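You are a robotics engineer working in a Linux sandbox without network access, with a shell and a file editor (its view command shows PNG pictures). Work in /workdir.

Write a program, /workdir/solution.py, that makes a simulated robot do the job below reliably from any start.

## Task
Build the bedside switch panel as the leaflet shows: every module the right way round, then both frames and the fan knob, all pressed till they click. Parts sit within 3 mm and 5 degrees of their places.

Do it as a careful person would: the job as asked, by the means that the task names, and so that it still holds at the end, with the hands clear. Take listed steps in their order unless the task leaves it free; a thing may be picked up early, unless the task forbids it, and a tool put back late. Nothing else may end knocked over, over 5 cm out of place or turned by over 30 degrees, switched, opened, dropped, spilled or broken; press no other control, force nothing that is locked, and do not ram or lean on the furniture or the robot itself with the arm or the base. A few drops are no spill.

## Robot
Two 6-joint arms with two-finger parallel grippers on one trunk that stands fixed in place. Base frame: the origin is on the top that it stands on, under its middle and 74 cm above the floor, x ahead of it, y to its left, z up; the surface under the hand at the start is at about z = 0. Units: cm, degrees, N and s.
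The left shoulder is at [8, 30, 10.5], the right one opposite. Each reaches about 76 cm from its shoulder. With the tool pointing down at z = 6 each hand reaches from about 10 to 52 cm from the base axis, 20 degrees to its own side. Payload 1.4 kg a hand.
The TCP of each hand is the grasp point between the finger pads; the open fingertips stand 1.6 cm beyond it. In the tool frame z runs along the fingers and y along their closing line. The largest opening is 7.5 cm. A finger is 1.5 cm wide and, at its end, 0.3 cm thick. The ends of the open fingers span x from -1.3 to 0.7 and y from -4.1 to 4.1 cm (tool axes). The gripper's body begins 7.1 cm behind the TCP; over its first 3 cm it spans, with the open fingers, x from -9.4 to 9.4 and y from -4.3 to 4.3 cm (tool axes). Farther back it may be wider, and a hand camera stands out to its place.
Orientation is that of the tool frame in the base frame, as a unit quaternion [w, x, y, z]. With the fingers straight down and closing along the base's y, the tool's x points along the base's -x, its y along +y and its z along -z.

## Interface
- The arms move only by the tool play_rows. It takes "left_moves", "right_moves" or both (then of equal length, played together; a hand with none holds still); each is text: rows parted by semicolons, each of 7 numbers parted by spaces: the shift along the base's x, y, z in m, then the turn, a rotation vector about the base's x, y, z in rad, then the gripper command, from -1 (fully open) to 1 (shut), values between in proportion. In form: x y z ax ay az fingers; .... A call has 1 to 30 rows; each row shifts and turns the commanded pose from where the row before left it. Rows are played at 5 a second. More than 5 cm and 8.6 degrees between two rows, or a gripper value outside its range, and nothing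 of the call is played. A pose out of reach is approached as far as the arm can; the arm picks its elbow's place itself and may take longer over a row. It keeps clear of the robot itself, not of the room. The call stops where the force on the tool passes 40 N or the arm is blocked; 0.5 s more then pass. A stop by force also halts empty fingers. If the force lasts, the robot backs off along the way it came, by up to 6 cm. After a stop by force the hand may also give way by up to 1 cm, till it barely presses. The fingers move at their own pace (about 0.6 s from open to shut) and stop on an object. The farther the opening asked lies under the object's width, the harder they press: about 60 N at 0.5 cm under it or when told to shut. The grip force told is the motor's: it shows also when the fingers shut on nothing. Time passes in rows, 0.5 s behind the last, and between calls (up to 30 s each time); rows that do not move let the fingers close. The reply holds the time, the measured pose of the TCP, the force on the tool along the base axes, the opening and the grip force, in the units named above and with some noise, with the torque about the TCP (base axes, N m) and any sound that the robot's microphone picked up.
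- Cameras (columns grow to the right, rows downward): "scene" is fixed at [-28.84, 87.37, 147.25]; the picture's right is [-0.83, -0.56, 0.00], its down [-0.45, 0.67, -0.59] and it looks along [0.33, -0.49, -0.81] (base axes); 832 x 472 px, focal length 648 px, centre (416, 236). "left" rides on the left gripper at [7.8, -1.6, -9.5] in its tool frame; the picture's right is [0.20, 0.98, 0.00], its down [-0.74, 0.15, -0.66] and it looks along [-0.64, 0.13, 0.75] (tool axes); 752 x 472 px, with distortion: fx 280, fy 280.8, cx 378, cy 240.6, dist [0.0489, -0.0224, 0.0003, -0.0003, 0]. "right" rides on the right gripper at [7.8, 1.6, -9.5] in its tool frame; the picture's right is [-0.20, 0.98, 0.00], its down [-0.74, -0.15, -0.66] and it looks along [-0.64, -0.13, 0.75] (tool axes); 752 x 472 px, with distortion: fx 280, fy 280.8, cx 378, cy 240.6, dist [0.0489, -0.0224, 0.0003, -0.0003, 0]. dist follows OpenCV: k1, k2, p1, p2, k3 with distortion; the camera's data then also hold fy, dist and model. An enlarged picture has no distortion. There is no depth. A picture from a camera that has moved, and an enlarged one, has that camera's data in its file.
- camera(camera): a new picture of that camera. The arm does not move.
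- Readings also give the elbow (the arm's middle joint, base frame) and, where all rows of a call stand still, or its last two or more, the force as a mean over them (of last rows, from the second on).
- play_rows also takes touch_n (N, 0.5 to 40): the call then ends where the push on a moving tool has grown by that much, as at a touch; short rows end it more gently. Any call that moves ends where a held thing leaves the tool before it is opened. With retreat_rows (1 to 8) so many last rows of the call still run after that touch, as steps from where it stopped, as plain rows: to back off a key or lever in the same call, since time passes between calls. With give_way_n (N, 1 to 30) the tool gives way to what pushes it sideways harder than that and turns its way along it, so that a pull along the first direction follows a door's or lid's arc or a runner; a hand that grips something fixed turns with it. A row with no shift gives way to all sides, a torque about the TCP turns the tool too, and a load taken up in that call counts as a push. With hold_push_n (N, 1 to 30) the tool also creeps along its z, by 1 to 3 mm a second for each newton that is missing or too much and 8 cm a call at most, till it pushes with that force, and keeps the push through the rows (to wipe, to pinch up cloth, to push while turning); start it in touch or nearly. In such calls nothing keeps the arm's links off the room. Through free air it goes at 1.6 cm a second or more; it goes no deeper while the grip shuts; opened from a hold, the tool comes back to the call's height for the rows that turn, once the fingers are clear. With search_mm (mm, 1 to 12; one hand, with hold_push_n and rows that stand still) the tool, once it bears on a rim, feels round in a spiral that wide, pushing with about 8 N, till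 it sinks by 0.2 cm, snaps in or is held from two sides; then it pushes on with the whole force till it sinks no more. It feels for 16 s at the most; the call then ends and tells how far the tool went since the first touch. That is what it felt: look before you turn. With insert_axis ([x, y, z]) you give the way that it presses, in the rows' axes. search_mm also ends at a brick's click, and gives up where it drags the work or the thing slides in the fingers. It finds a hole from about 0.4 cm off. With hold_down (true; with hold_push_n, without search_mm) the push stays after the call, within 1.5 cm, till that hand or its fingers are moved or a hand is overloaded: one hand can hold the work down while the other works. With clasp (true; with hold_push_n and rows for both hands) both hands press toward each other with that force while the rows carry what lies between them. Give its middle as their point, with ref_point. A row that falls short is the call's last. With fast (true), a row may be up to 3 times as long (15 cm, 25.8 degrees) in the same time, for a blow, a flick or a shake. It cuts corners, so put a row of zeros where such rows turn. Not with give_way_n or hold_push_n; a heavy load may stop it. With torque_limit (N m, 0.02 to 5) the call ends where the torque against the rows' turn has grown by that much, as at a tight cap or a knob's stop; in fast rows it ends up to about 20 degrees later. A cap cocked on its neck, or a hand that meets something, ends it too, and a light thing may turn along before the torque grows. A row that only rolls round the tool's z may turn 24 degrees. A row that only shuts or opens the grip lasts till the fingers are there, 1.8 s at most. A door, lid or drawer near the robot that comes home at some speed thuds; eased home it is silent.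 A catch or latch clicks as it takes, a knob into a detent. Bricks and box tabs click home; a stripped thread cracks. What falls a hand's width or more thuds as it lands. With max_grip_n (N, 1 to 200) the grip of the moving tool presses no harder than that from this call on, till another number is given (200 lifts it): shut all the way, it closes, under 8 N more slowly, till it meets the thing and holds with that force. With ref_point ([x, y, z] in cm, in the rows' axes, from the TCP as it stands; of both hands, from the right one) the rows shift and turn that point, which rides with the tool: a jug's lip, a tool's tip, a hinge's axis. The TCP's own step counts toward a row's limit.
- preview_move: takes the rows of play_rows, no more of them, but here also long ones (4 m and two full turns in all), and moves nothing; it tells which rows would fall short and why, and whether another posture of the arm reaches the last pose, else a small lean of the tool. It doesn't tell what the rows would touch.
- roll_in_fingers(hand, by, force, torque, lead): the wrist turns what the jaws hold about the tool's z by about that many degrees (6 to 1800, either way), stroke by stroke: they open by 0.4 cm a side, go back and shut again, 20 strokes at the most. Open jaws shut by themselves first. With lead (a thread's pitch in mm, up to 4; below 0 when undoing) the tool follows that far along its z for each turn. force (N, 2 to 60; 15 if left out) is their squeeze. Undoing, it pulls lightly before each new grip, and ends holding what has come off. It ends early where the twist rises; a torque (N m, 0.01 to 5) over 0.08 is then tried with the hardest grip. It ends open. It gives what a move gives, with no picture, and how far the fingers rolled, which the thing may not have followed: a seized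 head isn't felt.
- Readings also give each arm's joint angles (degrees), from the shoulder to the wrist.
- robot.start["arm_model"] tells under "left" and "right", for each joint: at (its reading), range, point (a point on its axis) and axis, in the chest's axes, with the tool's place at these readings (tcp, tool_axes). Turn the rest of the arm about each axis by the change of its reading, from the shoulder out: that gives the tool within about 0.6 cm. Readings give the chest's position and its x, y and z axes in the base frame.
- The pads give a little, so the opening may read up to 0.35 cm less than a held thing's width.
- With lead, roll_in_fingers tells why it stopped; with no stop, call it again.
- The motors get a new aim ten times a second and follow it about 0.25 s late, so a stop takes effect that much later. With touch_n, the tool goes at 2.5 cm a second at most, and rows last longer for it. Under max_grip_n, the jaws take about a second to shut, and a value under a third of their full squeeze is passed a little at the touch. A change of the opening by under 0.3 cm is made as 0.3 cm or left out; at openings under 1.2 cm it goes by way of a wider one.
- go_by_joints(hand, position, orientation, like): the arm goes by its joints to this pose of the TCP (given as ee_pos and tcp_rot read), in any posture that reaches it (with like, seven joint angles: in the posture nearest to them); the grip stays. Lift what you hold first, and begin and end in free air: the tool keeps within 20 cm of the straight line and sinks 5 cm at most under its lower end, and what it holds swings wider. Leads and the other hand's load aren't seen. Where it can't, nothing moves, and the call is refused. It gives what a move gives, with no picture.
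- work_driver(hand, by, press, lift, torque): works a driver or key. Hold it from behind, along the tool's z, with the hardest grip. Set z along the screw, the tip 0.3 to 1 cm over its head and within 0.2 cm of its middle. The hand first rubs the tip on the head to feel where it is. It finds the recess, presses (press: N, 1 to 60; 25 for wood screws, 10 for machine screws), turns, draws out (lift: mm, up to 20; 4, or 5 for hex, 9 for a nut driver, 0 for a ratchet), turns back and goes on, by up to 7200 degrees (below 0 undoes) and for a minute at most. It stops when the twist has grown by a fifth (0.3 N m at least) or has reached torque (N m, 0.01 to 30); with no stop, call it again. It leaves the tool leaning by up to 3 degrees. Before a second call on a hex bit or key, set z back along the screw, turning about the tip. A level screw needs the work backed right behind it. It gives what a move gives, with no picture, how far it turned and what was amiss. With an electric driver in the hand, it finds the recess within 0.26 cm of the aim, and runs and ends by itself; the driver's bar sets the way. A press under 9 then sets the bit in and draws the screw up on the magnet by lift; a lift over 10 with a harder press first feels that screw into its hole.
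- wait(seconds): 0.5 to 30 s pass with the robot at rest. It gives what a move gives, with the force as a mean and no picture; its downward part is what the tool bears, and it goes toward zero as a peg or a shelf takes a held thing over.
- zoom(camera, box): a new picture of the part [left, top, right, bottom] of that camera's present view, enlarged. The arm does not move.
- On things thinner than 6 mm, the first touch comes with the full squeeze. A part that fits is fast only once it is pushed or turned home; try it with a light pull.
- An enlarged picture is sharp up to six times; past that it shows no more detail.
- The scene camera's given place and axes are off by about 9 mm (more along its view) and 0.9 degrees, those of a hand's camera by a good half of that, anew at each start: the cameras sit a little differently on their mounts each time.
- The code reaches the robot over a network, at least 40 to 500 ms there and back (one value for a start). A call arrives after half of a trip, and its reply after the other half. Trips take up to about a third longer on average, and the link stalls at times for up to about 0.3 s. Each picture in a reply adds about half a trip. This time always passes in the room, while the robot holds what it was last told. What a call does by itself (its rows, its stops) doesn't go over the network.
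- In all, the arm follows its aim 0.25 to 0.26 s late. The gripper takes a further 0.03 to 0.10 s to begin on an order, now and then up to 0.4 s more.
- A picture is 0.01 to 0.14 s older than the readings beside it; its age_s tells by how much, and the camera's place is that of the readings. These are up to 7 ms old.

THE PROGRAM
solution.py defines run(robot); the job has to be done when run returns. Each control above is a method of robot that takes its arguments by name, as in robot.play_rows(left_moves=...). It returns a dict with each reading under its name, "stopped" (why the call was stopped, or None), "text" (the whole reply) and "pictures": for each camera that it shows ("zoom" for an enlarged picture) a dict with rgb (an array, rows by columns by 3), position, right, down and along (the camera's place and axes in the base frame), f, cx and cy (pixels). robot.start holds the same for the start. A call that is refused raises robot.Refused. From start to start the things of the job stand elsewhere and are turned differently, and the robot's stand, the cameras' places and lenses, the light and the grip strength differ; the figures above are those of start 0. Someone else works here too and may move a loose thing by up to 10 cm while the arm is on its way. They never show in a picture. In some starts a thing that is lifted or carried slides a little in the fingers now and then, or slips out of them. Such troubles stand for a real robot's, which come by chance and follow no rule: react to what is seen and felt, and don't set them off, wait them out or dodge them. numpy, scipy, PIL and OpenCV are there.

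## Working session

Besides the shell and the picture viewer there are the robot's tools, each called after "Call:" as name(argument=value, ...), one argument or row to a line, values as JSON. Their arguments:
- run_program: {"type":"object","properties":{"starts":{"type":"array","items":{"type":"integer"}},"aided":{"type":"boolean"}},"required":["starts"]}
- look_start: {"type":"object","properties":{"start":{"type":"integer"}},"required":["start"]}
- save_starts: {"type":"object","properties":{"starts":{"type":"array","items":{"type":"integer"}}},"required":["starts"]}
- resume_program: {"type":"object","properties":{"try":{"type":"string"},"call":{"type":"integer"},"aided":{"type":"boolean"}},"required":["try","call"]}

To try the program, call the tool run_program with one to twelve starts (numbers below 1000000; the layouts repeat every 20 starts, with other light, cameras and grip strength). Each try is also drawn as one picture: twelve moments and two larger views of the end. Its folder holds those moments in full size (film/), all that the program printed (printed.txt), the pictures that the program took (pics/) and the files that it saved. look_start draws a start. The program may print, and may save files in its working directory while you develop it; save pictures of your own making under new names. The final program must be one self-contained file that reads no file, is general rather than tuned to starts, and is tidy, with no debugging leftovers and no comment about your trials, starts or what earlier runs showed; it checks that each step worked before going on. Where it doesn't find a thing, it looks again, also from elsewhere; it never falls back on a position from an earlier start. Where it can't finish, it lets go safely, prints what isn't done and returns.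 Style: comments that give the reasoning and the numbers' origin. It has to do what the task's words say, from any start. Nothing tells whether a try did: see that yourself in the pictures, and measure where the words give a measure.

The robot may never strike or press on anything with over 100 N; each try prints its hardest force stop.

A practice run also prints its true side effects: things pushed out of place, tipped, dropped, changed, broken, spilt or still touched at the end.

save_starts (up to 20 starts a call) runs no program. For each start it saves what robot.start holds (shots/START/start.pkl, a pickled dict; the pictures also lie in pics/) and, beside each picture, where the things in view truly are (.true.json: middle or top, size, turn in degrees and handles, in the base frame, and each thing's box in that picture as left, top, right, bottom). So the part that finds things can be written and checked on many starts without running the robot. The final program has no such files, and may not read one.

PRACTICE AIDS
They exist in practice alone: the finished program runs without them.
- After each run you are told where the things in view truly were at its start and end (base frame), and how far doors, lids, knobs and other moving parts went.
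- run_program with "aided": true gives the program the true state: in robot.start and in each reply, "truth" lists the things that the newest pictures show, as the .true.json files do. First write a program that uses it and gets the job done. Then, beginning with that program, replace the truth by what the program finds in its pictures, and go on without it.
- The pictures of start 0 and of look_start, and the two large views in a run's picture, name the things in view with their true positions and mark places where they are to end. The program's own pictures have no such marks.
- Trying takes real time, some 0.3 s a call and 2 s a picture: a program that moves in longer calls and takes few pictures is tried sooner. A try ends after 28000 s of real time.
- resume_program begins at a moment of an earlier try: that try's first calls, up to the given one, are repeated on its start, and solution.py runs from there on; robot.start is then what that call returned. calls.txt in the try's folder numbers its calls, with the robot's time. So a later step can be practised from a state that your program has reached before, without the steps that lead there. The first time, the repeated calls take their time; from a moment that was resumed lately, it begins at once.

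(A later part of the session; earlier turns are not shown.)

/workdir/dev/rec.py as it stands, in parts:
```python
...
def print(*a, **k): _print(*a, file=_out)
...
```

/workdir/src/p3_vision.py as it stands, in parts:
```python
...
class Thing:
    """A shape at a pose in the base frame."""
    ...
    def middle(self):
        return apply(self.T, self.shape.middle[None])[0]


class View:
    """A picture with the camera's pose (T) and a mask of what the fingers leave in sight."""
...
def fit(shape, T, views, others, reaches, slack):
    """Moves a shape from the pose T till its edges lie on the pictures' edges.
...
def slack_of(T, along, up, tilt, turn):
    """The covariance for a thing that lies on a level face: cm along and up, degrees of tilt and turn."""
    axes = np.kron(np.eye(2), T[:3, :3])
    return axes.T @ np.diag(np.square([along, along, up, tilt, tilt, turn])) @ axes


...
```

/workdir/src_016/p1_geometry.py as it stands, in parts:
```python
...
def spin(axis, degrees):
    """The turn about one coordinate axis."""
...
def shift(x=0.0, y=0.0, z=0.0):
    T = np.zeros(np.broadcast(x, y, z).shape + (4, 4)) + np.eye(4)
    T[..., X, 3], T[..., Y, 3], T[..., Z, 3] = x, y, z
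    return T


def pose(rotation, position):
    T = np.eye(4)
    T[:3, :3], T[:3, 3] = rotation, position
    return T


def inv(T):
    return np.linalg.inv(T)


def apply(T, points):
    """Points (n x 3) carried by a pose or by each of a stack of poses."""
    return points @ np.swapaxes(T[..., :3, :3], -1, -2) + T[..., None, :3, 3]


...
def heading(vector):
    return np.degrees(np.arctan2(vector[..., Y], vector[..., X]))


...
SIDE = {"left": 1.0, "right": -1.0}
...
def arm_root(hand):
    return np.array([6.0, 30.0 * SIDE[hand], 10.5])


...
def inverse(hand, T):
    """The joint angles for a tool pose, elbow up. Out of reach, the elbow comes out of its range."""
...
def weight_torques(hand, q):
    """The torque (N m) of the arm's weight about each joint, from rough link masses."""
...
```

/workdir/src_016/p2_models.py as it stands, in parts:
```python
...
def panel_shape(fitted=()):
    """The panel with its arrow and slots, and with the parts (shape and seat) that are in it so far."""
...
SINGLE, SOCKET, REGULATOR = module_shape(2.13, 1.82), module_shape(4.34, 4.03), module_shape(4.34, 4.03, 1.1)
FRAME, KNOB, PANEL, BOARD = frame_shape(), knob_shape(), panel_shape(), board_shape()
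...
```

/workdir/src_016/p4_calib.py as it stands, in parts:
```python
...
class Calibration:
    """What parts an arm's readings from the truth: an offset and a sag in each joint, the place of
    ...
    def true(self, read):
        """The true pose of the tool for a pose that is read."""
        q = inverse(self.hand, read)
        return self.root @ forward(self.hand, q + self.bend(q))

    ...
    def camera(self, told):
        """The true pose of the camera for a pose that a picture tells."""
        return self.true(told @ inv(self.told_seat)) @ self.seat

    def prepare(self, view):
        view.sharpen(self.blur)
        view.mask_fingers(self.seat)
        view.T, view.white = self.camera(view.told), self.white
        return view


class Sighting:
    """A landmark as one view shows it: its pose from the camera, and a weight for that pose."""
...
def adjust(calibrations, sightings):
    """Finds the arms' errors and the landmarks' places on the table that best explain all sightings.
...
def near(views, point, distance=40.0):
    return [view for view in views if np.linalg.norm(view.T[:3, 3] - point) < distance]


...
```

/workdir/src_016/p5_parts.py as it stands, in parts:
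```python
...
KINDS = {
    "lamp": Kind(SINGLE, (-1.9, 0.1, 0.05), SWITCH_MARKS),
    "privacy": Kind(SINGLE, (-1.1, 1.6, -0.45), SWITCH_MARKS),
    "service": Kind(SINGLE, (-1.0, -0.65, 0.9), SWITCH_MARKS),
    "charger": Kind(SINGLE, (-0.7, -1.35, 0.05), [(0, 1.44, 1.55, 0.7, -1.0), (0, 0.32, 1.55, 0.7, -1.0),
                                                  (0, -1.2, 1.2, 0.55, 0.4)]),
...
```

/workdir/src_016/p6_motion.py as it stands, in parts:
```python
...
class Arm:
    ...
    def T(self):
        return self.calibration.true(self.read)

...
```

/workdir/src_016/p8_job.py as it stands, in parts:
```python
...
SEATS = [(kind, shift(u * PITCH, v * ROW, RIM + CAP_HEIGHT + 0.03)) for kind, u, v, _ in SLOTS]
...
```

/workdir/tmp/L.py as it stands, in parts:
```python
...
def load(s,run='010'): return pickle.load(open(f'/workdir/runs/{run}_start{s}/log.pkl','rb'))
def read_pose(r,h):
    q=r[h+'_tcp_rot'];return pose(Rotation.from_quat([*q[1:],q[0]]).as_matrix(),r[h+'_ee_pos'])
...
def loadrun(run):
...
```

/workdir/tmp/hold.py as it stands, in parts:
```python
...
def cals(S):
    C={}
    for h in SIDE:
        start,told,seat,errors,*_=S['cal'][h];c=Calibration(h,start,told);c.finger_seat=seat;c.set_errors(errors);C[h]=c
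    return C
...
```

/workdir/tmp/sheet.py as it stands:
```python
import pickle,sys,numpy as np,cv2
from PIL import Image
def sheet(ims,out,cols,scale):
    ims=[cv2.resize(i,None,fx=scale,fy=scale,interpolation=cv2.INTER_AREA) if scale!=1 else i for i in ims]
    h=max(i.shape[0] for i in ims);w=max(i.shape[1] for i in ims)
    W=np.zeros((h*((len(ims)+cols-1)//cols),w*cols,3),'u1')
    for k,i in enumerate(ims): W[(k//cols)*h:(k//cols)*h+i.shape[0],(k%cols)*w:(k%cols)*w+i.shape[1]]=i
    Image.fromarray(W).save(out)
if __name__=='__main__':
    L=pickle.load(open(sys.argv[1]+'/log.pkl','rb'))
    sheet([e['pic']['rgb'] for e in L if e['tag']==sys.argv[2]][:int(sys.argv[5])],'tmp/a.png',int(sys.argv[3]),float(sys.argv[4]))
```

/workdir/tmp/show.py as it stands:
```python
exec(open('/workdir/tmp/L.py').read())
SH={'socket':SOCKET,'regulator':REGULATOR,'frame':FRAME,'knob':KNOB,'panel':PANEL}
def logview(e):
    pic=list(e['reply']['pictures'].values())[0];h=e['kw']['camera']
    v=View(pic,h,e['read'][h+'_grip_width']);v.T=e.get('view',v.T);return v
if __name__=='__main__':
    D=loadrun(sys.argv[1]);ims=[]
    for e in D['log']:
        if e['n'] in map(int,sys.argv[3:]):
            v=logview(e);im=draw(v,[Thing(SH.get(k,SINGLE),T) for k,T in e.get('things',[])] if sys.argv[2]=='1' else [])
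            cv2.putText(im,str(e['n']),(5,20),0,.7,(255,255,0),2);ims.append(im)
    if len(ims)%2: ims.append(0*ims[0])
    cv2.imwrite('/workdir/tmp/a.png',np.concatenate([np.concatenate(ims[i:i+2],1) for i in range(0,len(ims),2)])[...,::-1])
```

View /workdir/tmp/a.png

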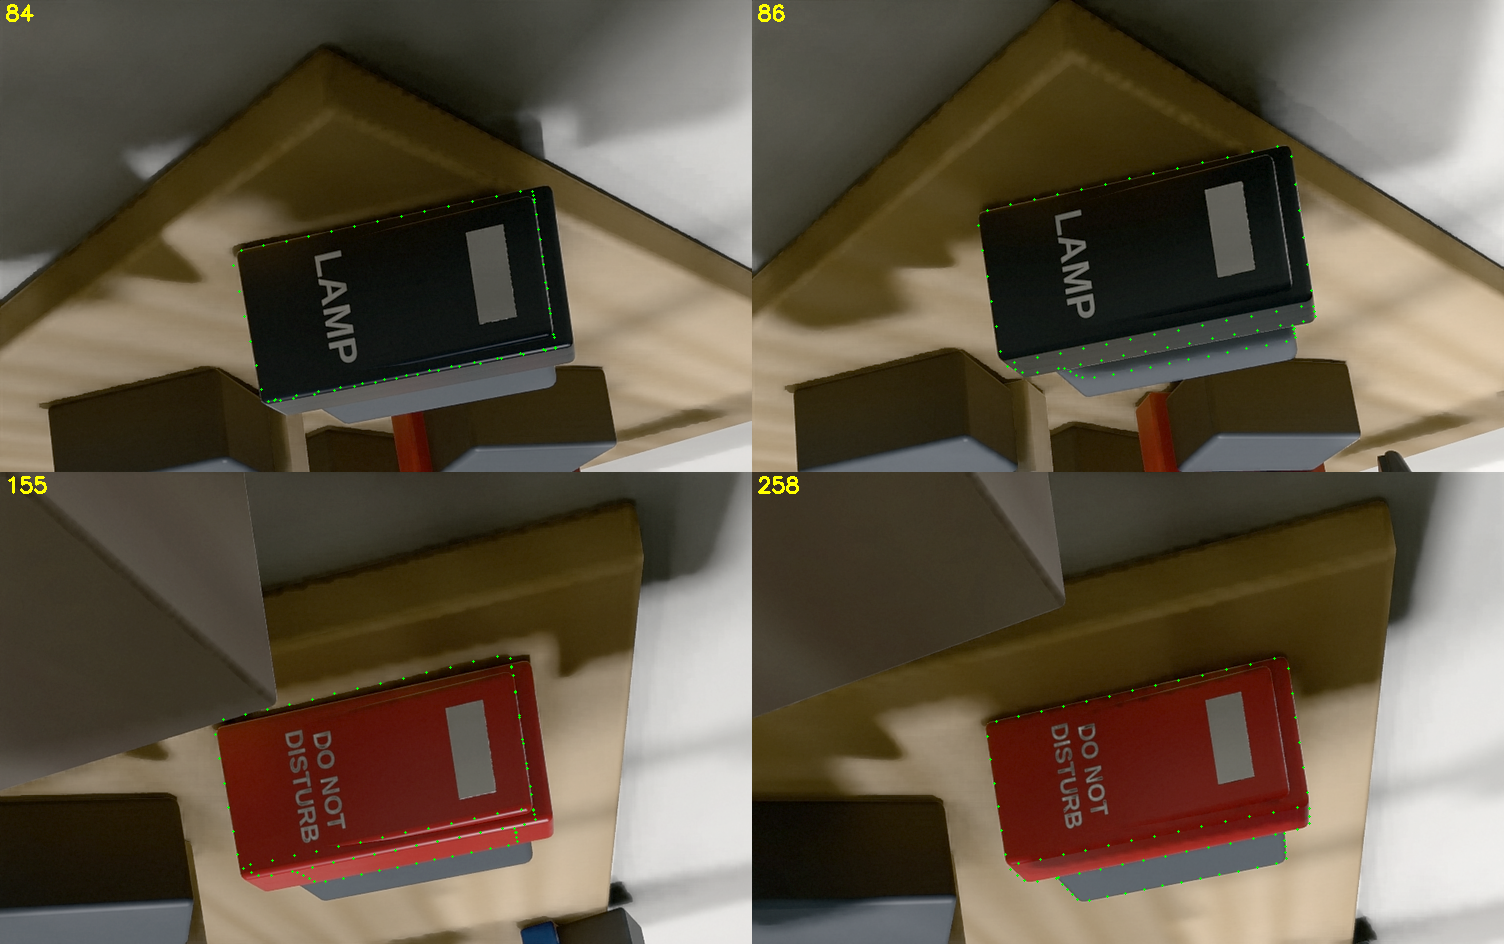

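```bash
cd /workdir; cat > tmp/calerr.py <<'EOF'
# calibration error at close looks: refit with a loose prior from the true pose
exec(open('/workdir/tmp/hold.py').read().split("if __name__")[0])
SH={'socket':SOCKET,'regulator':REGULATOR,'frame':FRAME,'knob':KNOB,'panel':PANEL}
NAME={'regulator':'fan reg','knob':'fan knob','frame':'cover'}
out=[]
for run in sys.argv[2:]:
    D=loadrun(run);S=D['states'][min(D['states'])];C=cals(S)
    for h in SIDE: C[h].white,C[h].blur=S['cal'][h][4]
    seen=set()
    for e in D['log']:
        th=e.get('things',[])
        if e['name']!='zoom' or not th or e['n']>600: continue
        h=e['kw']['camera'];w=e['read'][h+'_grip_width'];kind,T=th[-1]
        if kind!='panel' and e['read'][h+'_grip_force']>20: continue
        pic=dict(e['reply']['pictures']['zoom']);pic['rgb']=e['reply']['pictures']['zoom']['rgb']
        v=C[h].prepare(View(pic,h,w))
        tr=[t for t in e['reply']['truth'] if NAME.get(kind,kind) in t['name']]
        if not tr: continue
        sh=SH.get(kind,SINGLE)
        if kind=='panel':
            t=tr[0]
            if t['tilt']>0: continue
            sh=panel_shape([(KINDS[k].shape,s) for k,s in SEATS[:e['fitted']]]);T0=shift(*t['centre'][:2],4.0)@spin(Z,t['yaw']);others=[Thing(SH.get(th[0][0],SINGLE),th[0][1])]
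            mid=T0[:3,3]
        else:
            B=e['before'][-1];m=apply(B,sh.middle[None])[0];t=min(tr,key=lambda t:np.linalg.norm(m-t['centre']))
            if np.linalg.norm(m-t['centre'])>1.5 or t['tilt'] not in (0,86): continue
            T0=shift(*(t['centre']-m))@B;others=[];mid=np.array(t['centre'])
        fs=[fit(sh,shift(0,0,dz)@T0,[v],others,(0.5,0.3,0.2,0.15,0.1),slack_of(T0,0.5,0.5,1.0,3)) for dz in (0,.3,-.3)]
        f=max(fs,key=lambda f:f.score)
        if f.score<0.7: continue
        read=read_pose(e['read'],h);q=inverse(h,read)
        p=(C[h].true(read)@shift(z=1.5))[:3,3]-[0,0,4.3]
        err=apply(f.T@inv(T0),(p if kind=='panel' else mid)[None])[0]-(p if kind=='panel' else mid)
        out.append(dict(run=run,n=e['n'],h=h,kind=kind,err=err,q=q,T=C[h].true(read),score=f.score,told=v.told,seen=inv(v.T)@f.T,true=T0,info=f.information,sagp=C[h].errors[6:9]))
pickle.dump(out,open(sys.argv[1],'wb'))
EOF
export OMP_NUM_THREADS=1; (python3 tmp/calerr.py tmp/ce1.pkl 016_start{1,2,3,4,5,6} & python3 tmp/calerr.py tmp/ce2.pkl 016_start{7,9,12,13,15,17}; wait)
cat > tmp/calerr2.py <<'EOF'
exec(open('/workdir/tmp/L.py').read())
O=sum((pickle.load(open(f,'rb')) for f in sys.argv[1:]),[])
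reach=np.array([np.hypot(*(o['T'][:2,3]-arm_root(o['h'])[:2])) for o in O]);lean=np.array([np.degrees(np.arctan2(-o['T'][2,0],-o['T'][2,2])) for o in O])
E=np.array([o['err'] for o in O]);rad=np.array([(o['T'][:2,3]-arm_root(o['h'])[:2])/r for o,r in zip(O,reach)])
Er=np.c_[(E[:,:2]*rad).sum(1),E[:,1]*rad[:,0]-E[:,0]*rad[:,1],E[:,2]]
for a,b in ((0,25),(25,33),(33,40),(40,46),(46,70)):
    for c,d in ((-90,-20),(-20,20),(20,90)):
        m=(reach>=a)&(reach<b)&(lean>=c)&(lean<d)
        if m.sum(): print(a,b,'lean',c,d,m.sum(),'mean',Er[m].mean(0),'sd',Er[m].std(0),'max',abs(Er[m]).max(0))
print({(o['run'][9:],o['h'][0]):o['sagp'] for o in O})
EOF
python3 tmp/calerr2.py tmp/ce1.pkl tmp/ce2.pkl
```

```text
0 25 lean -90 -20 14 mean [-0.13 -0.03  0.07] sd [0.15 0.21 0.17] max [0.38 0.47 0.32]
0 25 lean -20 20 60 mean [ 0.01 -0.04 -0.02] sd [0.1  0.18 0.09] max [0.25 0.36 0.22]
0 25 lean 20 90 19 mean [ 0.05 -0.06  0.14] sd [0.11 0.16 0.1 ] max [0.25 0.3  0.35]
25 33 lean -90 -20 6 mean [-0.02 -0.17 -0.06] sd [0.06 0.15 0.11] max [0.11 0.33 0.23]
25 33 lean -20 20 85 mean [ 0.   -0.04 -0.02] sd [0.1  0.13 0.12] max [0.26 0.44 0.72]
25 33 lean 20 90 8 mean [-0.01 -0.04  0.06] sd [0.13 0.11 0.06] max [0.17 0.23 0.17]
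33 40 lean -90 -20 1 mean [ 0.03 -0.07 -0.04] sd [0. 0. 0.] max [0.03 0.07 0.04]
33 40 lean -20 20 107 mean [0.05 0.05 0.03] sd [0.09 0.15 0.2 ] max [0.31 0.35 0.4 ]
33 40 lean 20 90 2 mean [-0.03  0.09  0.26] sd [0.14 0.   0.17] max [0.17 0.09 0.42]
40 46 lean -90 -20 3 mean [-0.03  0.02  0.02] sd [0.03 0.02 0.21] max [0.07 0.04 0.32]
40 46 lean -20 20 58 mean [0.11 0.01 0.09] sd [0.12 0.09 0.09] max [0.35 0.23 0.32]
40 46 lean 20 90 1 mean [0.17 0.12 0.36] sd [0. 0. 0.] max [0.17 0.12 0.36]
46 70 lean -20 20 8 mean [0.07 0.09 0.14] sd [0.1  0.14 0.1 ] max [0.28 0.32 0.24]
46 70 lean 20 90 22 mean [0.47 0.12 0.21] sd [0.35 0.22 0.25] max [0.86 0.44 0.67]
{('1', 'r'): array([0.  , 0.02, 0.12]), ('1', 'l'): array([ 0.03, -0.01, -0.03]), ('2', 'r'): array([ 0.01,  0.  , -0.03]), ('2', 'l'): array([0.01, 0.01, 0.04]), ('3', 'r'): array([0.01, 0.01, 0.06]), ('3', 'l'): array([0.05, 0.02, 0.03]), ('4', 'r'): array([0.06, 0.  , 0.01]), ('4', 'l'): array([0.01, 0.  , 0.12]), ('5', 'r'): array([-0.02,  0.  , -0.04]), ('5', 'l'): array([-0.01,  0.01,  0.08]), ('6', 'r'): array([-0.  ,  0.  ,  0.02]), ('6', 'l'): array([0.04, 0.01, 0.03]), ('7', 'r'): array([ 0.05, -0.02, -0.  ]), ('7', 'l'): array([-0.01,  0.01,  0.09]), ('9', 'r'): array([0.02, 0.01, 0.07]), ('12', 'r'): array([ 0.  ,  0.01, -0.04]), ('12', 'l'): array([ 0.01, -0.03,  0.  ]), ('13', 'r'): array([ 0.01, -0.01, -0.08]), ('13', 'l'): array([ 0.05, -0.02, -0.13]), ('15', 'r'): array([ 0.06, -0.03, -0.  ]), ('15', 'l'): array([ 0.02, -0.  ,  0.08]), ('17', 'r'): array([ 0.02, -0.  ,  0.06]), ('17', 'l'): array([-0.01,  0.01,  0.13])}
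```

```bash
cd /workdir; cat > tmp/surv_sight.py <<'EOF'
exec(open('/workdir/tmp/hold.py').read().split("if __name__")[0])
out={}
for run in sys.argv[2:]:
    D=loadrun(run);n0=min(D['states']);S=D['states'][n0];C=cals(S)
    for h in SIDE: C[h].white,C[h].blur=S['cal'][h][4]
    es=[e for e in D['log'] if e['name']=='camera' and e['n']<=38]
    views=[]
    for e in es:
        h=e['kw']['camera'];p=e['reply']['pictures'][h];pic=dict(p);pic['rgb']=p['rgb'];views.append(C[h].prepare(View(pic,h,e['read'][h+'_grip_width'])))
    marks=[Thing(PANEL,S['panel'],'panel')]+[Thing(BOARD,S['boards'][h],h) for h in SIDE]
    ss=[]
    for k,m in enumerate(marks):
        for v in near(views,m.middle):
            f=fit(m.shape,m.T,[v],[o for o in marks if o is not m],(0.3,0.2),slack_of(m.T,0.2,0.15,0.5,0.5))
            if f.count>45 and f.score>(0.55 if k==0 else 0.45):
                s=Sighting(v,m,f);ss.append(dict(h=v.hand,told=v.told,seen=s.seen,weight=s.weight,mark=k))
    out[run]=dict(S=S,ss=ss,marks=[m.T for m in marks])
pickle.dump(out,open(sys.argv[1],'wb'))
EOF
export OMP_NUM_THREADS=1; (python3 tmp/surv_sight.py tmp/ss1.pkl 016_start{1,2,3,4,5,6} & python3 tmp/surv_sight.py tmp/ss2.pkl 016_start{7,9,12,13,15,17}; wait)
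cat > tmp/calfit.py <<'EOF'
exec(open('/workdir/tmp/hold.py').read().split("if __name__")[0])
O=sum((pickle.load(open(f,'rb')) for f in ('tmp/ce1.pkl','tmp/ce2.pkl')),[])
R={**pickle.load(open('tmp/ss1.pkl','rb')),**pickle.load(open('tmp/ss2.pkl','rb'))}
MEAN=np.zeros(6)
def bend(self,q): return self.errors[:6]+(MEAN+np.r_[0,self.errors[6:9],0,0])*weight_torques(self.hand,q)
Calibration.bend=bend
class Ob: pass
def calib(run):
    r=R[run];C=cals(r['S']);marks=[Thing(sh,T.copy()) for sh,T in zip((PANEL,BOARD,BOARD),r['marks'])];ss=[]
    for s in r['ss']:
        o=Ob();o.view=Ob();o.view.told,o.view.hand=s['told'],s['h'];o.seen,o.weight,o.landmark=s['seen'],s['weight'],marks[s['mark']];ss.append(o)
    m=adjust(list(C.values()),ss)
    return C,m
def evaluate(verbose=False):
    E=[];ms=[];far=[];sag=[]
    for run in R:
        C,m=calib(run);ms+=list(m);sag+=[C[h].errors[6:9] for h in SIDE]
        for o in O:
            if o['run']==run:
                T=C[o['h']].camera(o['told'])@o['seen'];p=o['T'][:3,3]-[0,0,5.8]
                E.append(apply(T@inv(o['true']),p[None])[0]-p);far.append(np.hypot(*(p[:2]-arm_root(o['h'])[:2]))>46)
    E=np.array(E);far=np.array(far)
    print('mean',MEAN,'spread',Calibration.SPREAD[6:12],'rms',np.sqrt((E**2).mean(0)).round(3),'far',np.sqrt((E[far]**2).mean(0)).round(3),'bias',E.mean(0).round(3),'misfit %.3f'%np.mean(np.square(ms)),np.mean(sag,0).round(3),flush=True)
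if __name__=='__main__':
    np.set_printoptions(precision=3)
    evaluate()
    for m in ([0,.04,.02,.1,0,0],[0,.06,.04,.2,0,0],[0,.06,.06,.3,.2,.2],[0,.09,.06,.2,0,0]):
        MEAN[:]=m;evaluate()
EOF
time python3 tmp/calfit.py
```

```text
mean [0. 0. 0. 0. 0. 0.] spread [0.1 0.1 0.3 0.3 0.3 0.5] rms [0.129 0.202 0.173] far [0.233 0.486 0.314] bias [0.005 0.024 0.044] misfit 6.249 [0.015 0.001 0.027]
mean [0.   0.04 0.02 0.1  0.   0.  ] spread [0.1 0.1 0.3 0.3 0.3 0.5] rms [0.127 0.193 0.167] far [0.229 0.443 0.291] bias [-0.004  0.021  0.038] misfit 6.242 [-0.021 -0.     0.014]
mean [0.   0.06 0.04 0.2  0.   0.  ] spread [0.1 0.1 0.3 0.3 0.3 0.5] rms [0.126 0.185 0.163] far [0.227 0.403 0.273] bias [-0.013  0.018  0.033] misfit 6.237 [-0.039 -0.001  0.001]
mean [0.   0.06 0.06 0.3  0.2  0.2 ] spread [0.1 0.1 0.3 0.3 0.3 0.5] rms [0.127 0.18  0.161] far [0.223 0.365 0.259] bias [-0.023  0.014  0.029] misfit 6.197 [-0.039 -0.002 -0.01 ]
mean [0.   0.09 0.06 0.2  0.   0.  ] spread [0.1 0.1 0.3 0.3 0.3 0.5] rms [0.127 0.182 0.161] far [0.228 0.386 0.264] bias [-0.016  0.016  0.03 ] misfit 6.238 [-0.066 -0.002  0.001]
real	0m26.600s
user	0m26.561s
sys	0m0.032s
```

```bash
cd /workdir; export OMP_NUM_THREADS=1; cat > tmp/calfit2.py <<'EOF'
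exec(open('/workdir/tmp/calfit.py').read().split("\nif __name__")[0])
np.set_printoptions(precision=3)
S0=Calibration.SPREAD.copy()
for m,sp in eval(sys.argv[1]):
    MEAN[:]=m;Calibration.SPREAD=S0.copy()
    for k,v in sp.items(): Calibration.SPREAD[k]=v
    evaluate()
EOF
(python3 tmp/calfit2.py "[([0,.06,.12,.3,.2,.2],{}),([0,.06,.06,.6,.2,.2],{}),([0,.06,.06,.3,.6,.6],{}),([0,.06,.06,.3,.2,.2],{6:.02,7:.02,8:.1}),([0,.06,.06,.6,.6,.6],{6:.02,7:.02,8:.1}),([0,.1,.1,.6,.6,.6],{6:.02,7:.02,8:.1})]" > tmp/o1.txt & python3 tmp/calfit2.py "[([0,.06,.06,.3,.2,.2],{1:.25,2:.35}),([0,.06,.06,.3,.2,.2],{9:.1,10:.1,11:.15}),([0,.06,.06,.3,.2,.2],{12:.1,13:.1,14:.1}),([0,.06,.06,.3,.2,.2],{12:.6,13:.6,14:.6}),([0,.06,.06,.3,.2,.2],{9:.6,10:.6,11:1})]" > tmp/o2.txt; wait); cat tmp/o1.txt tmp/o2.txt
```

```text
mean [0.   0.06 0.12 0.3  0.2  0.2 ] spread [0.1 0.1 0.3 0.3 0.3 0.5] rms [0.131 0.173 0.159] far [0.228 0.325 0.249] bias [-0.034  0.009  0.029] misfit 6.191 [-0.039 -0.006 -0.01 ]
mean [0.   0.06 0.06 0.6  0.2  0.2 ] spread [0.1 0.1 0.3 0.3 0.3 0.5] rms [0.131 0.173 0.157] far [0.232 0.306 0.24 ] bias [-0.04   0.01   0.022] misfit 6.214 [-0.04  -0.002 -0.047]
mean [0.   0.06 0.06 0.3  0.6  0.6 ] spread [0.1 0.1 0.3 0.3 0.3 0.5] rms [0.127 0.181 0.16 ] far [0.216 0.364 0.254] bias [-0.025  0.013  0.026] misfit 6.121 [-0.039 -0.002 -0.009]
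mean [0.   0.06 0.06 0.3  0.2  0.2 ] spread [0.02 0.02 0.1  0.3  0.3  0.5 ] rms [0.128 0.173 0.149] far [0.231 0.349 0.227] bias [-0.02   0.014  0.006] misfit 6.352 [-0.012  0.    -0.002]
mean [0.   0.06 0.06 0.6  0.6  0.6 ] spread [0.02 0.02 0.1  0.3  0.3  0.5 ] rms [0.132 0.168 0.147] far [0.231 0.289 0.22 ] bias [-0.041  0.008 -0.006] misfit 6.299 [-0.013  0.    -0.006]
mean [0.  0.1 0.1 0.6 0.6 0.6] spread [0.02 0.02 0.1  0.3  0.3  0.5 ] rms [0.134 0.158 0.152] far [0.237 0.266 0.226] bias [-0.043  0.003 -0.034] misfit 6.555 [-0.024  0.    -0.007]
mean [0.   0.06 0.06 0.3  0.2  0.2 ] spread [0.1 0.1 0.3 0.3 0.3 0.5] rms [0.128 0.182 0.159] far [0.224 0.362 0.253] bias [-0.025  0.014  0.03 ] misfit 6.233 [-0.042 -0.005 -0.009]
mean [0.   0.06 0.06 0.3  0.2  0.2 ] spread [0.1  0.1  0.3  0.1  0.1  0.15] rms [0.123 0.176 0.163] far [0.233 0.39  0.269] bias [-0.032  0.021  0.038] misfit 6.323 [-0.039 -0.005 -0.007]
mean [0.   0.06 0.06 0.3  0.2  0.2 ] spread [0.1 0.1 0.3 0.3 0.3 0.5] rms [0.131 0.182 0.163] far [0.23  0.36  0.262] bias [-0.024  0.016  0.029] misfit 6.900 [-0.038 -0.004 -0.02 ]
mean [0.   0.06 0.06 0.3  0.2  0.2 ] spread [0.1 0.1 0.3 0.3 0.3 0.5] rms [0.123 0.178 0.161] far [0.221 0.365 0.26 ] bias [-0.019  0.008  0.03 ] misfit 5.962 [-0.041 -0.002 -0.005]
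mean [0.   0.06 0.06 0.3  0.2  0.2 ] spread [0.1 0.1 0.3 0.6 0.6 1. ] rms [0.14  0.183 0.16 ] far [0.219 0.352 0.257] bias [-0.022  0.014  0.028] misfit 6.189 [-0.039 -0.002 -0.011]
```

```bash
cd /workdir; python3 tmp/rt.py 016_start12 259-267 | cut -c1-200; echo; grep -v "  off" runs/016_start15/dev.txt | sed -n '1,22p' | cut -c1-200; echo ...; grep -v "  off" runs/016_start15/dev.txt | awk '/STEP #419/,0' | grep -v "^    [a-z]" | head -48 | cut -c1-170
```

```text
259 dz-0.1 - p 26.25,13.55,5.97 F 1.9,2.9,0.1 w5.59   | priva 25.6,15.6,1.8 y89 t86 | switc 36.0,-1.1,2.1 y-82 t0
260 zoom
261 dz-0.3 - p 26.23,13.63,5.86 F 0.9,1.4,0.6 w5.59   | 
262 dz-3.5 T p 26.29,13.60,2.88 F -1.2,-0.9,0.0 w5.59   | 
263 dz0.3 - p 26.28,13.56,2.81 F -1.3,-0.5,-1.1 w5.59   | 
264 dz4.3 - p 26.30,13.34,6.81 F -1.9,-2.4,-0.5 w6.70   | 
265 dz10.2 - p 23.92,-34.30,17.18 F -0.6,0.4,-1.7 w6.70   | lamp 27.7,-31.1,1.8 y49 t86
266 dz-0.1 - p 29.99,31.60,16.67 F -2.2,0.4,-2.6 w7.51   | 
267 camera

CALIB True 26 [5, 7] [3.91 3.79 3.   2.94]
SURVEY #38 ['left', 'right'] False 17s panel [ 25.07 -10.06] -92.3 missing []
    so0.74(29,13,t1) bl0.72(28,5,t87) fr0.60(38,14,t1) la0.60(29,22,t86) la0.58(18,6,t86) ch0.57(21,21,t0) fr0.56(39,-36,t1) se0.53(20,-36,t86) pr0.52(24,14,t86) kn0.52(19,-26,t0) la0.51(30,-33,t86) l
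STEP regulator none
SURVEY #75 ['left', 'right'] True 15s panel [ 25.   -10.05] -92.2 missing []
    so0.73(29,13,t0) bl0.69(28,5,t87) la0.62(29,22,t86) ch0.62(21,21,t0) la0.60(18,6,t86) fr0.60(38,14,t1) fr0.58(39,-36,t0) pr0.58(24,14,t86) se0.53(20,-36,t86) la0.52(30,-33,t86) re0.52(29,-40,t2) k
STEP #75 t105 regulator (regulator) right IN -22 -20 w4.5 sure [ 29.3  -40.41   3.1 ] [ 29.3  -10.22   5.27] c2.5
  #77 again 0.73 99 [-0.12 -0.14 -0.19 -0.19  0.02  0.05]
  #83 hand 0.84 57 [ 0.01  0.06 -0.21 -0.11 -2.81  0.16]
  #83 panel 0.93 201 [ 0.05  0.06  0.04 -0.05  0.31  0.04] [0.84 0.78]
    #89 t155 right=5 hold_=10 searc=4 p [29.29, -10.89, 7.52] F [-1.4, -0.9, 9.6] w 4.4 51.6  ince the first touch: [-0.06, -0.35, -0.31]
  #94 hand 0.81 57 [-0.14 -0.02  0.36  0.06 -0.77  0.26]
  #94 panel 0.93 202 [ 0.02 -0.04  0.04 -0.1   0.33  0.06] [0.86 0.79]
    #99 t168 right=5 hold_=10 searc=4 p [29.17, -10.98, 6.1] F [0.7, 1.2, -0.8] w 4.4 51.9 row 5 (right): it sank and bears again, or is held from two  ince the first touch: [-0.04, 0.0, -1.75]
    #118 t197 right=3 p [29.14, -10.79, 5.77] F [0.6, -2.8, 4.4] w 4.45 52.7 row 3 (right): the force on the tool passed its limit at 41  
  #123 hand 0.88 57 [-0.13 -0.04 -0.03 -0.03 -0.18  0.03]
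  #123 panel 0.26 217 [ 0.04 -0.1   0.09 -0.1   0.87  0.35] [0.29 0.22]
    #124 t205 right=20 p [29.36, -19.5, 14.95] F [-1.1, 0.4, -13.5] w 4.45 51.6  s far as the arm can: row 12 (row 12: joint 4 at its end (1 is at the shoulder); short by 1.
    #125 t206 right=9 p [29.54, -20.73, 14.86] F [0.6, 0.0, -13.0] w 4.45 52.2  s far as the arm can: row 2 (row 2: joint 4 at its end (1 is at the shoulder); short by 1.5 
    #127 t208 right=6 p [30.44, -21.49, 15.52] F [-1.2, -0.1, -13.2] w 4.45 52.5  s far as the arm can: row 3 (row 3: joint 4 at its end (1 is at the shoulder); short by 0.6 
    #139 t221 right=10 p [21.48, -11.72, 18.12] F [0.9, 1.3, -12.0] w 4.45 52.6  s far as the arm can: row 7 (row 7: joint 4 at its end (1 is at the shoulder); short by 1.0 
SURVEY #148 ['right'] False 4s panel [ 25.02 -10.12] -92.1 missing ['lamp', 'service', 'lamp', 'frame', 'knob']
...
STEP #419 t724 lamp (lamp) right via -1 -1 w4.5 ? [ 30.41 -33.     1.91] [ 26.59 -31.6    1.93] c6.3
  #422 again 0.74 102 [ 0.09  0.11  0.1  -0.13 -0.11 -0.3 ]
  #428 hand 0.83 71 [0.01 0.03 0.06 0.11 0.75 0.01]
STEP #431 t747 lamp (lamp) right via 46 -40 w4.5 ? [ 27.41 -30.17   1.83] [ 27.4  -30.2    4.04] c3.9
  #433 again 0.93 80 [ 0.01 -0.12  0.06  0.21 -0.47  0.  ]
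STEP #433 t754 lamp (lamp) right via 46 -40 w4.5 sure [ 27.28 -30.17   1.81] [ 27.4  -30.2    4.04] c3.8
  #435 again 0.92 88 [-0.02 -0.04  0.02 -0.06  0.08  0.19]
  #441 hand 0.97 30 [ 0.17 -0.01 -0.12  0.02 -0.01  0.09]
STEP #443 t774 lamp (lamp) right IN 0 0 w4.5 sure [ 27.4  -30.3    2.42] [ 24.79 -11.47   5.27] c0.4
  #445 again 0.84 89 [-0.19  0.05  0.04  0.27 -0.16 -0.04]
  #451 hand 0.76 47 [ 0.38 -0.09  0.45  0.   30.31  0.25]
  #453 hand 0.86 47 [ 0.06  0.04  0.02 -0.01 -0.08 -0.19]
SURVEY #493 ['left', 'right'] False 7s panel [ 29.2  -10.55] -93.0 missing []
  #495 hand 0.88 46 [ 0.01 -0.02  0.03 -0.03 -0.    0.09]
STEP #498 t858 lamp (lamp) right IN -2 0 w4.5 sure [ 26.14 -34.14   2.42] [ 24.85 -11.44   5.27] c0.4
  #501 again 0.48 89 [ 0.44 -0.15  0.04  0.16 -0.26  2.26]
SURVEY #519 ['right'] True 3s panel [ 29.2  -10.61] -92.9 missing []
STEP #519 t884 lamp (lamp) right via -36 50 w4.5 ? [ 25.9  -35.02   1.93] [ 27.2  -30.8    4.04] c3.9
  #521 again 0.90 98 [ 0.12 -0.24  0.04  0.84  0.35 -0.56]
  #527 hand 0.85 72 [-0.03  0.02 -0.12 -0.22  0.16 -0.28]
STEP #530 t910 lamp (lamp) right IN -1 0 w4.5 ? [ 27.16 -30.56   2.42] [ 24.85 -11.5    5.27] c0.4
  #532 again 0.92 89 [-0.   -0.15 -0.02 -0.25  0.05 -0.02]
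STEP #532 t916 lamp (lamp) right IN 0 0 w4.5 sure [ 27.3  -30.65   2.4 ] [ 24.85 -11.5    5.27] c0.4
  #534 again 0.83 89 [-0.15 -0.1   0.07  0.1  -0.12  0.01]
  #540 hand 0.79 57 [ 0.46 -0.12  0.3   0.02 27.3   0.29]
  #540 panel 0.81 175 [-0.03 -0.1   0.17 -0.18  0.01  0.13] [0.56 0.6 ]
    #544 t935 right=1 p [25.45, -10.8, 8.51] F [1.1, 1.9, 3.6] w 4.4 51.9  s far as the arm can: row 1 (row 1: joint 4 at its end (1 is at the shoulder); short by 0.3 
    #546 t937 right=3 p [25.39, -10.86, 8.44] F [-1.0, 1.9, 5.3] w 4.4 51.8  s far as the arm can: row 3 (row 3: joint 4 at its end (1 is at the shoulder); short by 0.5 
    #547 t954 right=5 hold_=10 searc=4 p [25.36, -10.8, 8.38] F [1.9, 5.6, 10.0] w 4.4 51.9  ince the first touch: [-0.02, -0.05, -0.06]
  #553 hand 0.87 68 [ -0.36   0.04  -0.57  -0.35 -28.42  -0.25]
  #557 hand 0.85 72 [ 0.04  0.08 -0.02 -0.04  0.17 -0.16]
STEP #560 t974 lamp (lamp) right IN 0 0 w4.5 sure [ 12.14 -13.07   1.62] [ 24.75 -11.47   5.27] c0.4
  #562 again 0.80 89 [ 0.01  0.01  0.21 -0.21  0.3  -0.06]
  #568 hand 0.77 57 [ 0.58 -0.01  0.45 -0.02 27.13  0.2 ]
  #568 panel 0.81 180 [ 0.05  0.1   0.16 -0.18  0.18 -0.18] [0.58 0.58]
    #575 t1009 right=5 hold_=10 searc=4 p [25.18, -11.03, 8.31] F [-1.6, -0.4, 6.4] w 4.4 51.8  ince the first touch: [-0.03, -0.05, -0.06]
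  #581 hand 0.88 30 [-0.02 -0.05 -0.01  0.01 11.21  0.05]
  #584 hand 0.95 30 [ 0.07 -0.04 -0.03 -0.    0.01 -0.21]
SURVEY #624 ['left', 'right'] False 7s panel [ 29.19 -10.56] -92.9 missing []
  #626 hand 0.94 30 [-0.16  0.04 -0.08 -0.03  0.02  0.04]
STEP #629 t1086 lamp (lamp) right IN -1 0 w4.5 sure [ 26.3  -34.53   2.42] [ 24.84 -11.45   5.27] c0.4
  #632 again 0.49 89 [ 1.22 -0.16  0.27 -0.03  0.16  0.79]
SURVEY #650 ['right'] True 3s panel [ 29.19 -10.58] -92.9 missing []
STEP #650 t1112 lamp (lamp) right via 46 -40 w4.5 ? [ 26.47 -34.66   1.95] [ 26.2  -34.6    4.04] c3.9
  #652 again 0.13 89 [ 0.01 -0.47  0.42 -2.53  0.03  0.33]
SURVEY #670 ['right'] True 4s panel [ 29.14 -10.6 ] -93.0 missing []
STEP #670 t1141 lamp (lamp) right via 46 -40 w4.5 ? [ 25.61 -27.39   1.78] [ 24.8  -27.8    4.04] c3.9
  #672 again 0.91 89 [0.04 0.07 0.11 0.8  0.42 0.47]
```

```bash
cd /workdir; python3 tmp/rt.py 016_start15 446-452 | cut -c1-200; cat > tmp/path.py <<'EOF'
exec(open('/workdir/tmp/hold.py').read().split("if __name__")[0])
D=pickle.load(open(f'/workdir/runs/{sys.argv[1]}/log.pkl','rb'));L={e['n']:e for e in D['log']};n=int(sys.argv[2])
C=cals(D['states'][max(k for k in D['states'] if k<=n)])
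e=L[n];h='left' if 'left_moves' in e['kw'] else 'right';T=read_pose(L[n-1]['read'],h)
def show(T):
    t=C[h].true(T);print(t[:3,3],'lean %.0f'%np.degrees(np.arctan2(-t[2,0],-t[2,2])),'roll %.0f'%np.degrees(np.arcsin(t[2,1])),'yaw %.0f'%heading(t[:3,1]),inverse(h,T).round(0))
show(T)
for r in e['kw'][h+'_moves'].split(';'):
    r=np.array(r.split(),float);T=pose(Rotation.from_rotvec(r[3:6]).as_matrix()@T[:3,:3],T[:3,3]+100*r[:3]);show(T)
print('end');show(read_pose(e['read'],h))
EOF
python3 tmp/path.py 016_start15 450
```

```text
446 dz-0.9 - p 27.51,-30.08,8.26 F -0.5,-0.4,1.5 w5.60   | lamp 27.5,-30.0,2.5 y-121 t0 | switc 29.1,-10.5,2.1 y-93 t0
447 dz-3.5 T p 27.57,-30.05,4.79 F -0.8,-0.2,0.6 w5.60   | 
448 dz0.0 - p 27.48,-30.04,4.71 F -1.1,0.1,0.1 w4.40   | lamp 27.5,-30.0,2.5 y-120 t0
449 dz4.3 - p 27.38,-30.17,8.65 F -0.1,0.6,-2.0 w4.40   | lamp 27.4,-30.0,6.3 y-120 t0
450 dz1.7 - p 25.05,-11.67,10.54 F -2.2,-2.2,-1.8 w4.40   | lamp 24.9,-11.2,8.1 y-93 t0 | blank 24.9,-9.2,3.7 y-93 t0 | servi 25.0,-7.0,3.7 y-93 t0
451 zoom
452 dz-2.4 - p 23.57,5.23,8.18 F -0.4,-2.7,-0.6 w4.40   | lamp 24.4,5.5,6.1 y0 t31
[ 27.45 -30.27   8.75] lean -0 roll 0 yaw 150 [  8.  -5.  28.  69.   1. -52.]
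[ 28.2  -26.43   9.2 ] lean -0 roll 0 yaw 155 [ 17.  -2.  25.  69.   1. -49.]
[ 28.28 -22.52   9.57] lean -0 roll 0 yaw 161 [ 25.  -0.  22.  70.   1. -47.]
[ 27.71 -18.64   9.89] lean -0 roll 0 yaw 167 [ 34.   2.  18.  71.   1. -44.]
[ 26.53 -14.9   10.16] lean -0 roll 0 yaw 172 [ 42.   5.  15.  72.   1. -41.]
[ 24.79 -11.39  10.38] lean -0 roll -0 yaw 177 [ 49.   7.  12.  72.   1. -38.]
end
[ 24.98 -11.33  10.57] lean 0 roll -0 yaw 177 [ 49.   7.  12.  72.   1. -39.]
```

```bash
cd /workdir; export OMP_NUM_THREADS=1; python3 tmp/show.py 016_start15 1 451 540 83 453
```

```text
(no output)
```

View /workdir/tmp/a.png

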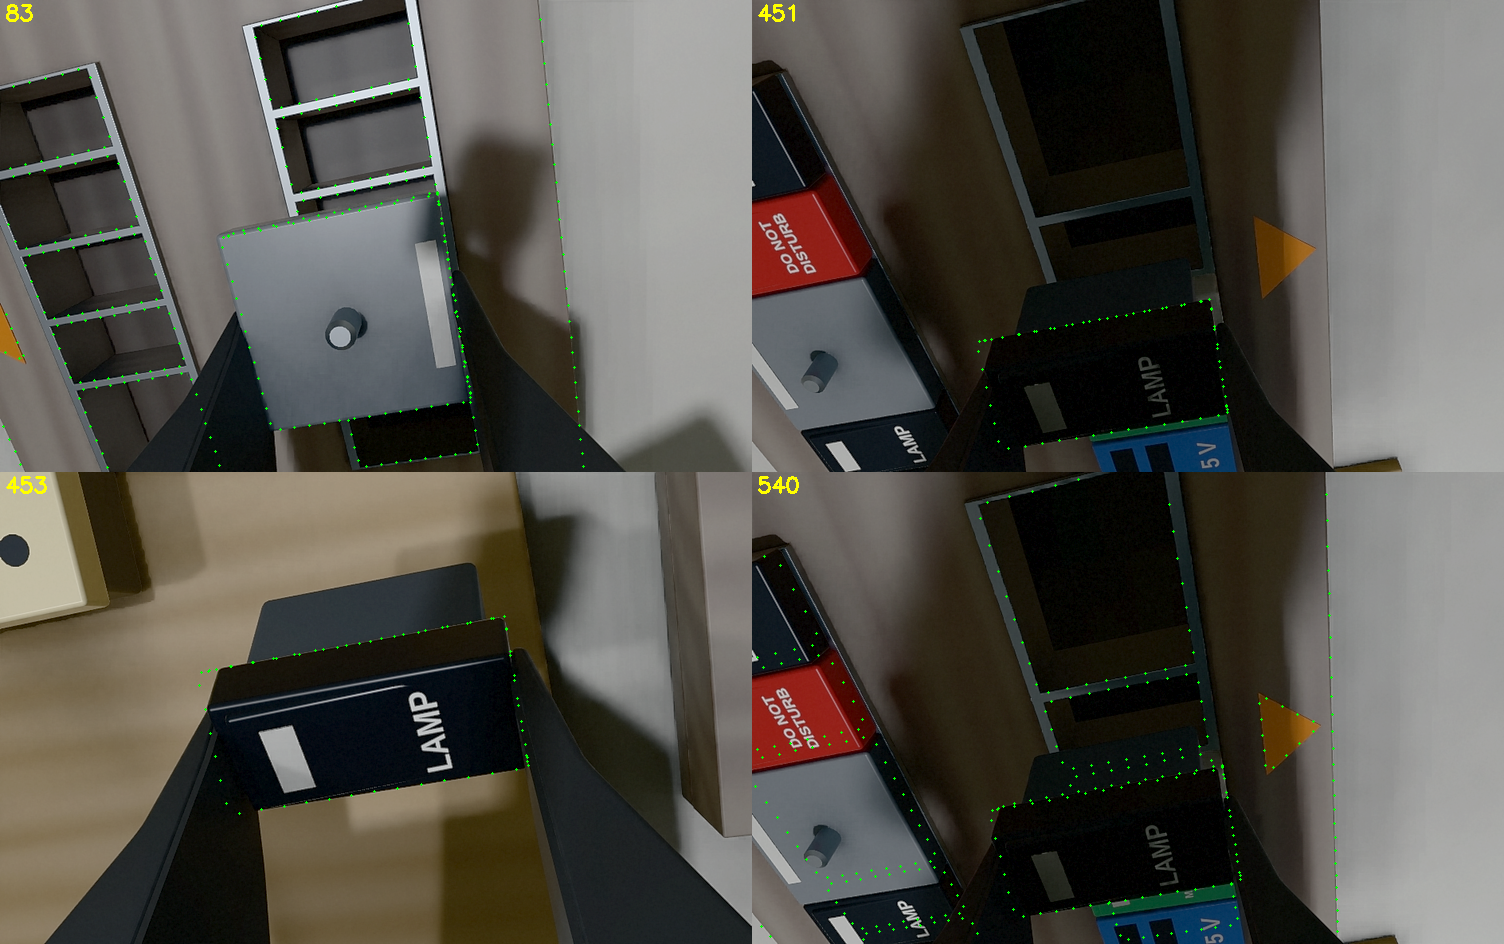

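```bash
cd /workdir; cat > tmp/slips.py <<'EOF'
exec(open('/workdir/tmp/hold.py').read().split("if __name__")[0])
for run in sys.argv[1:]:
    D=pickle.load(open(f'/workdir/runs/{run}/log.pkl','rb'));C=cals(D['states'][min(D['states'])]);prev={};holds=0
    for e in D['log']:
        r=e['reply']
        if e['name']!='play_rows' or e['n']>700: continue
        h='left' if 'left_moves' in e['kw'] else 'right'
        if r[h+'_grip_force']<20 or r[h+'_grip_width']<1:
            if prev.get(h) and r[h+'_grip_force']>=20 or 'left the' in (r['stopped'] or ''): print(run,e['n'],'LOST',r['stopped'])
            prev[h]=None;continue
        T=C[h].true(read_pose(r,h));tip=(T@shift(z=2))[:3,3]
        tr=[t for t in r.get('truth',[]) if np.linalg.norm(t['centre']-tip)<2.5 and 'panel' not in t['name']]
        if not tr: continue
        t=min(tr,key=lambda t:np.linalg.norm(t['centre']-tip));loc=apply(inv(T),np.array([t['centre']]))[0];lean=np.degrees(np.arctan2(-T[2,0],-T[2,2]))
        cur=(loc,t['tilt'],lean,e['n'],t['name'],r[h+'_wrist_force'][2])
        p=prev.get(h)
        if p is None: holds+=1
        elif p[4]==cur[4] and abs(cur[5])<4 and abs(p[5])<4:
            d=loc-p[0];dt=abs(abs(cur[1]-p[1])-abs(cur[2]-p[2]))
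            if np.linalg.norm(d)>0.55 or (dt>2.5 and abs(cur[2]-p[2])<8): print(run,p[3],e['n'],t['name'],'d',d,'tilt',p[1],cur[1],'lean %.0f %.0f'%(p[2],cur[2]))
        prev[h]=cur
    print(run,'holds',holds)
EOF
python3 tmp/slips.py 016_start{1,2,3,4,5,6,7,9,12,13,15,17} | cut -c1-150 | head -70
```

```text
016_start1 242 243 lamp switch d [-0.22  0.06 -0.71] tilt 89 24 lean 31 -34
016_start1 274 275 blank module d [-0.7   0.19  0.02] tilt 86 1 lean 47 -39
016_start1 280 281 blank module d [ 0.72  0.37 -0.85] tilt 1 45 lean -41 5
016_start1 holds 28
016_start2 127 128 privacy switch d [ 0.53 -0.23 -0.03] tilt 87 2 lean -36 50
016_start2 206 207 blank module d [-0.45  0.29  0.31] tilt 86 2 lean 41 -44
016_start2 375 376 fan regulator d [-0.18  0.02 -0.56] tilt 0 0 lean 15 15
016_start2 holds 32
016_start3 271 272 privacy switch d [-0.62 -0.12  0.1 ] tilt 86 0 lean 52 -35
016_start3 327 329 privacy switch d [ 0.46 -0.15 -0.29] tilt 7 46 lean -34 4
016_start3 345 347 privacy switch d [-0.56 -0.18  0.38] tilt 46 9 lean 5 -34
016_start3 366 368 privacy switch d [-0.66 -0.09  0.36] tilt 46 9 lean 5 -34
016_start3 418 420 privacy switch d [-0.59 -0.21  0.36] tilt 9 2 lean 5 -5
016_start3 460 462 privacy switch d [-0.55 -0.1   0.3 ] tilt 9 2 lean 5 -4
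016_start3 481 483 privacy switch d [-0.48 -0.28  0.36] tilt 9 3 lean 5 -5
016_start3 534 536 privacy switch d [-0.58 -0.17  0.26] tilt 10 2 lean 5 -6
016_start3 555 557 privacy switch d [-0.57 -0.24  0.3 ] tilt 10 3 lean 5 -5
016_start3 576 578 privacy switch d [-0.46 -0.19  0.3 ] tilt 9 3 lean 5 -5
016_start3 597 599 privacy switch d [-0.5  -0.25  0.3 ] tilt 10 3 lean 5 -5
016_start3 649 651 privacy switch d [-0.55 -0.15  0.3 ] tilt 9 2 lean 5 -5
016_start3 holds 11
016_start4 284 285 lamp switch d [-0.4   0.45 -0.2 ] tilt 0 1 lean 1 0
016_start4 442 443 fan regulator d [-0.01  0.01 -0.61] tilt 0 0 lean 8 8
016_start4 492 493 fan regulator d [-0.12 -0.1  -0.63] tilt 0 0 lean 8 9
016_start4 573 574 fan regulator d [-0.1  -0.02 -0.72] tilt 0 0 lean 8 7
016_start4 holds 30
016_start5 44 45 fan regulator d [0.6  0.17 0.06] tilt 0 1 lean -14 -14
016_start5 264 266 lamp switch d [-0.41 -0.4   0.03] tilt 11 1 lean 5 15
016_start5 304 306 lamp switch d [-0.39 -0.44  0.01] tilt 11 1 lean 5 15
016_start5 356 357 lamp switch d [-0.34 -0.53 -0.07] tilt 0 1 lean 14 15
016_start5 395 397 lamp switch d [-0.43 -0.39 -0.01] tilt 10 0 lean 5 14
016_start5 436 438 lamp switch d [-0.43 -0.35 -0.01] tilt 10 1 lean 5 14
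016_start5 508 510 lamp switch d [-0.55 -0.16 -0.05] tilt 10 0 lean 5 15
016_start5 619 621 lamp switch d [-0.46 -0.3   0.07] tilt 10 1 lean 5 15
016_start5 639 641 lamp switch d [-0.39 -0.43  0.06] tilt 10 1 lean 5 15
016_start5 692 693 lamp switch d [-0.2  -0.54  0.06] tilt 0 1 lean 14 15
016_start5 holds 8
016_start6 234 235 lamp switch d [-0.1  -0.03  0.19] tilt 87 83 lean 38 39
016_start6 359 360 fan regulator d [-0.11  0.08 -0.54] tilt 0 0 lean 5 5
016_start6 509 510 cover frame d [-0.01 -0.02 -0.05] tilt 1 6 lean 6 6
016_start6 537 538 fan regulator d [-0.04  0.04 -0.62] tilt 0 0 lean 6 6
016_start6 holds 27
016_start7 134 135 privacy switch d [-0.09 -0.12 -0.25] tilt 2 2 lean 6 3
016_start7 359 361 privacy switch d [ 0.1   0.01 -0.02] tilt 1 4 lean 5 10
016_start7 holds 13
016_start9 114 116 fan regulator d [-0.21  0.17 -0.04] tilt 8 9 lean 10 5
016_start9 118 120 fan regulator d [ 0.02 -0.15 -0.02] tilt 9 8 lean 5 10
016_start9 122 124 fan regulator d [ 0.05 -0.    0.13] tilt 9 9 lean 10 6
016_start9 132 134 fan regulator d [0.   0.06 0.02] tilt 8 8 lean 5 8
016_start9 138 140 fan regulator d [ 0.11 -0.19  0.01] tilt 5 5 lean 5 10
016_start9 142 144 fan regulator d [ 0.12 -0.01  0.1 ] tilt 6 6 lean 10 6
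016_start9 158 160 fan regulator d [ 0.16 -0.14  0.11] tilt 5 5 lean 5 10
016_start9 162 164 fan regulator d [ 0.11 -0.02 -0.01] tilt 6 6 lean 10 5
016_start9 178 180 fan regulator d [ 0.13 -0.12  0.02] tilt 5 5 lean 5 10
016_start9 182 184 fan regulator d [-0.09 -0.1   0.08] tilt 6 5 lean 10 5
016_start9 198 200 fan regulator d [ 0.   -0.13 -0.06] tilt 5 5 lean 5 10
016_start9 202 204 fan regulator d [ 0.07 -0.08  0.09] tilt 5 5 lean 10 6
016_start9 221 223 fan regulator d [ 0.15 -0.14  0.04] tilt 5 5 lean 5 10
016_start9 225 227 fan regulator d [ 0.03 -0.05  0.01] tilt 6 5 lean 10 6
016_start9 244 246 fan regulator d [ 0.22 -0.08 -0.03] tilt 5 5 lean 5 10
016_start9 248 250 fan regulator d [-0.01 -0.1   0.04] tilt 5 5 lean 10 5
016_start9 268 270 fan regulator d [ 0.15 -0.02  0.02] tilt 5 5 lean 5 10
016_start9 272 274 fan regulator d [ 0.04 -0.05  0.09] tilt 5 6 lean 10 5
016_start9 312 314 fan regulator d [-0.14 -0.03  0.07] tilt 9 4 lean 5 -2
016_start9 354 356 fan regulator d [-0.16  0.11 -0.06] tilt 4 4 lean -3 4
016_start9 390 LOST stopped in row 4 (left hand): the held thing left the tool; the commanded pose is now the measured one
016_start9 holds 4
016_start12 293 294 privacy switch d [-0.53  0.13  0.1 ] tilt 89 5 lean 47 -39
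016_start12 440 441 service switch d [-0.54  0.15 -0.08] tilt 86 2 lean 42 -44
016_start12 holds 26
```

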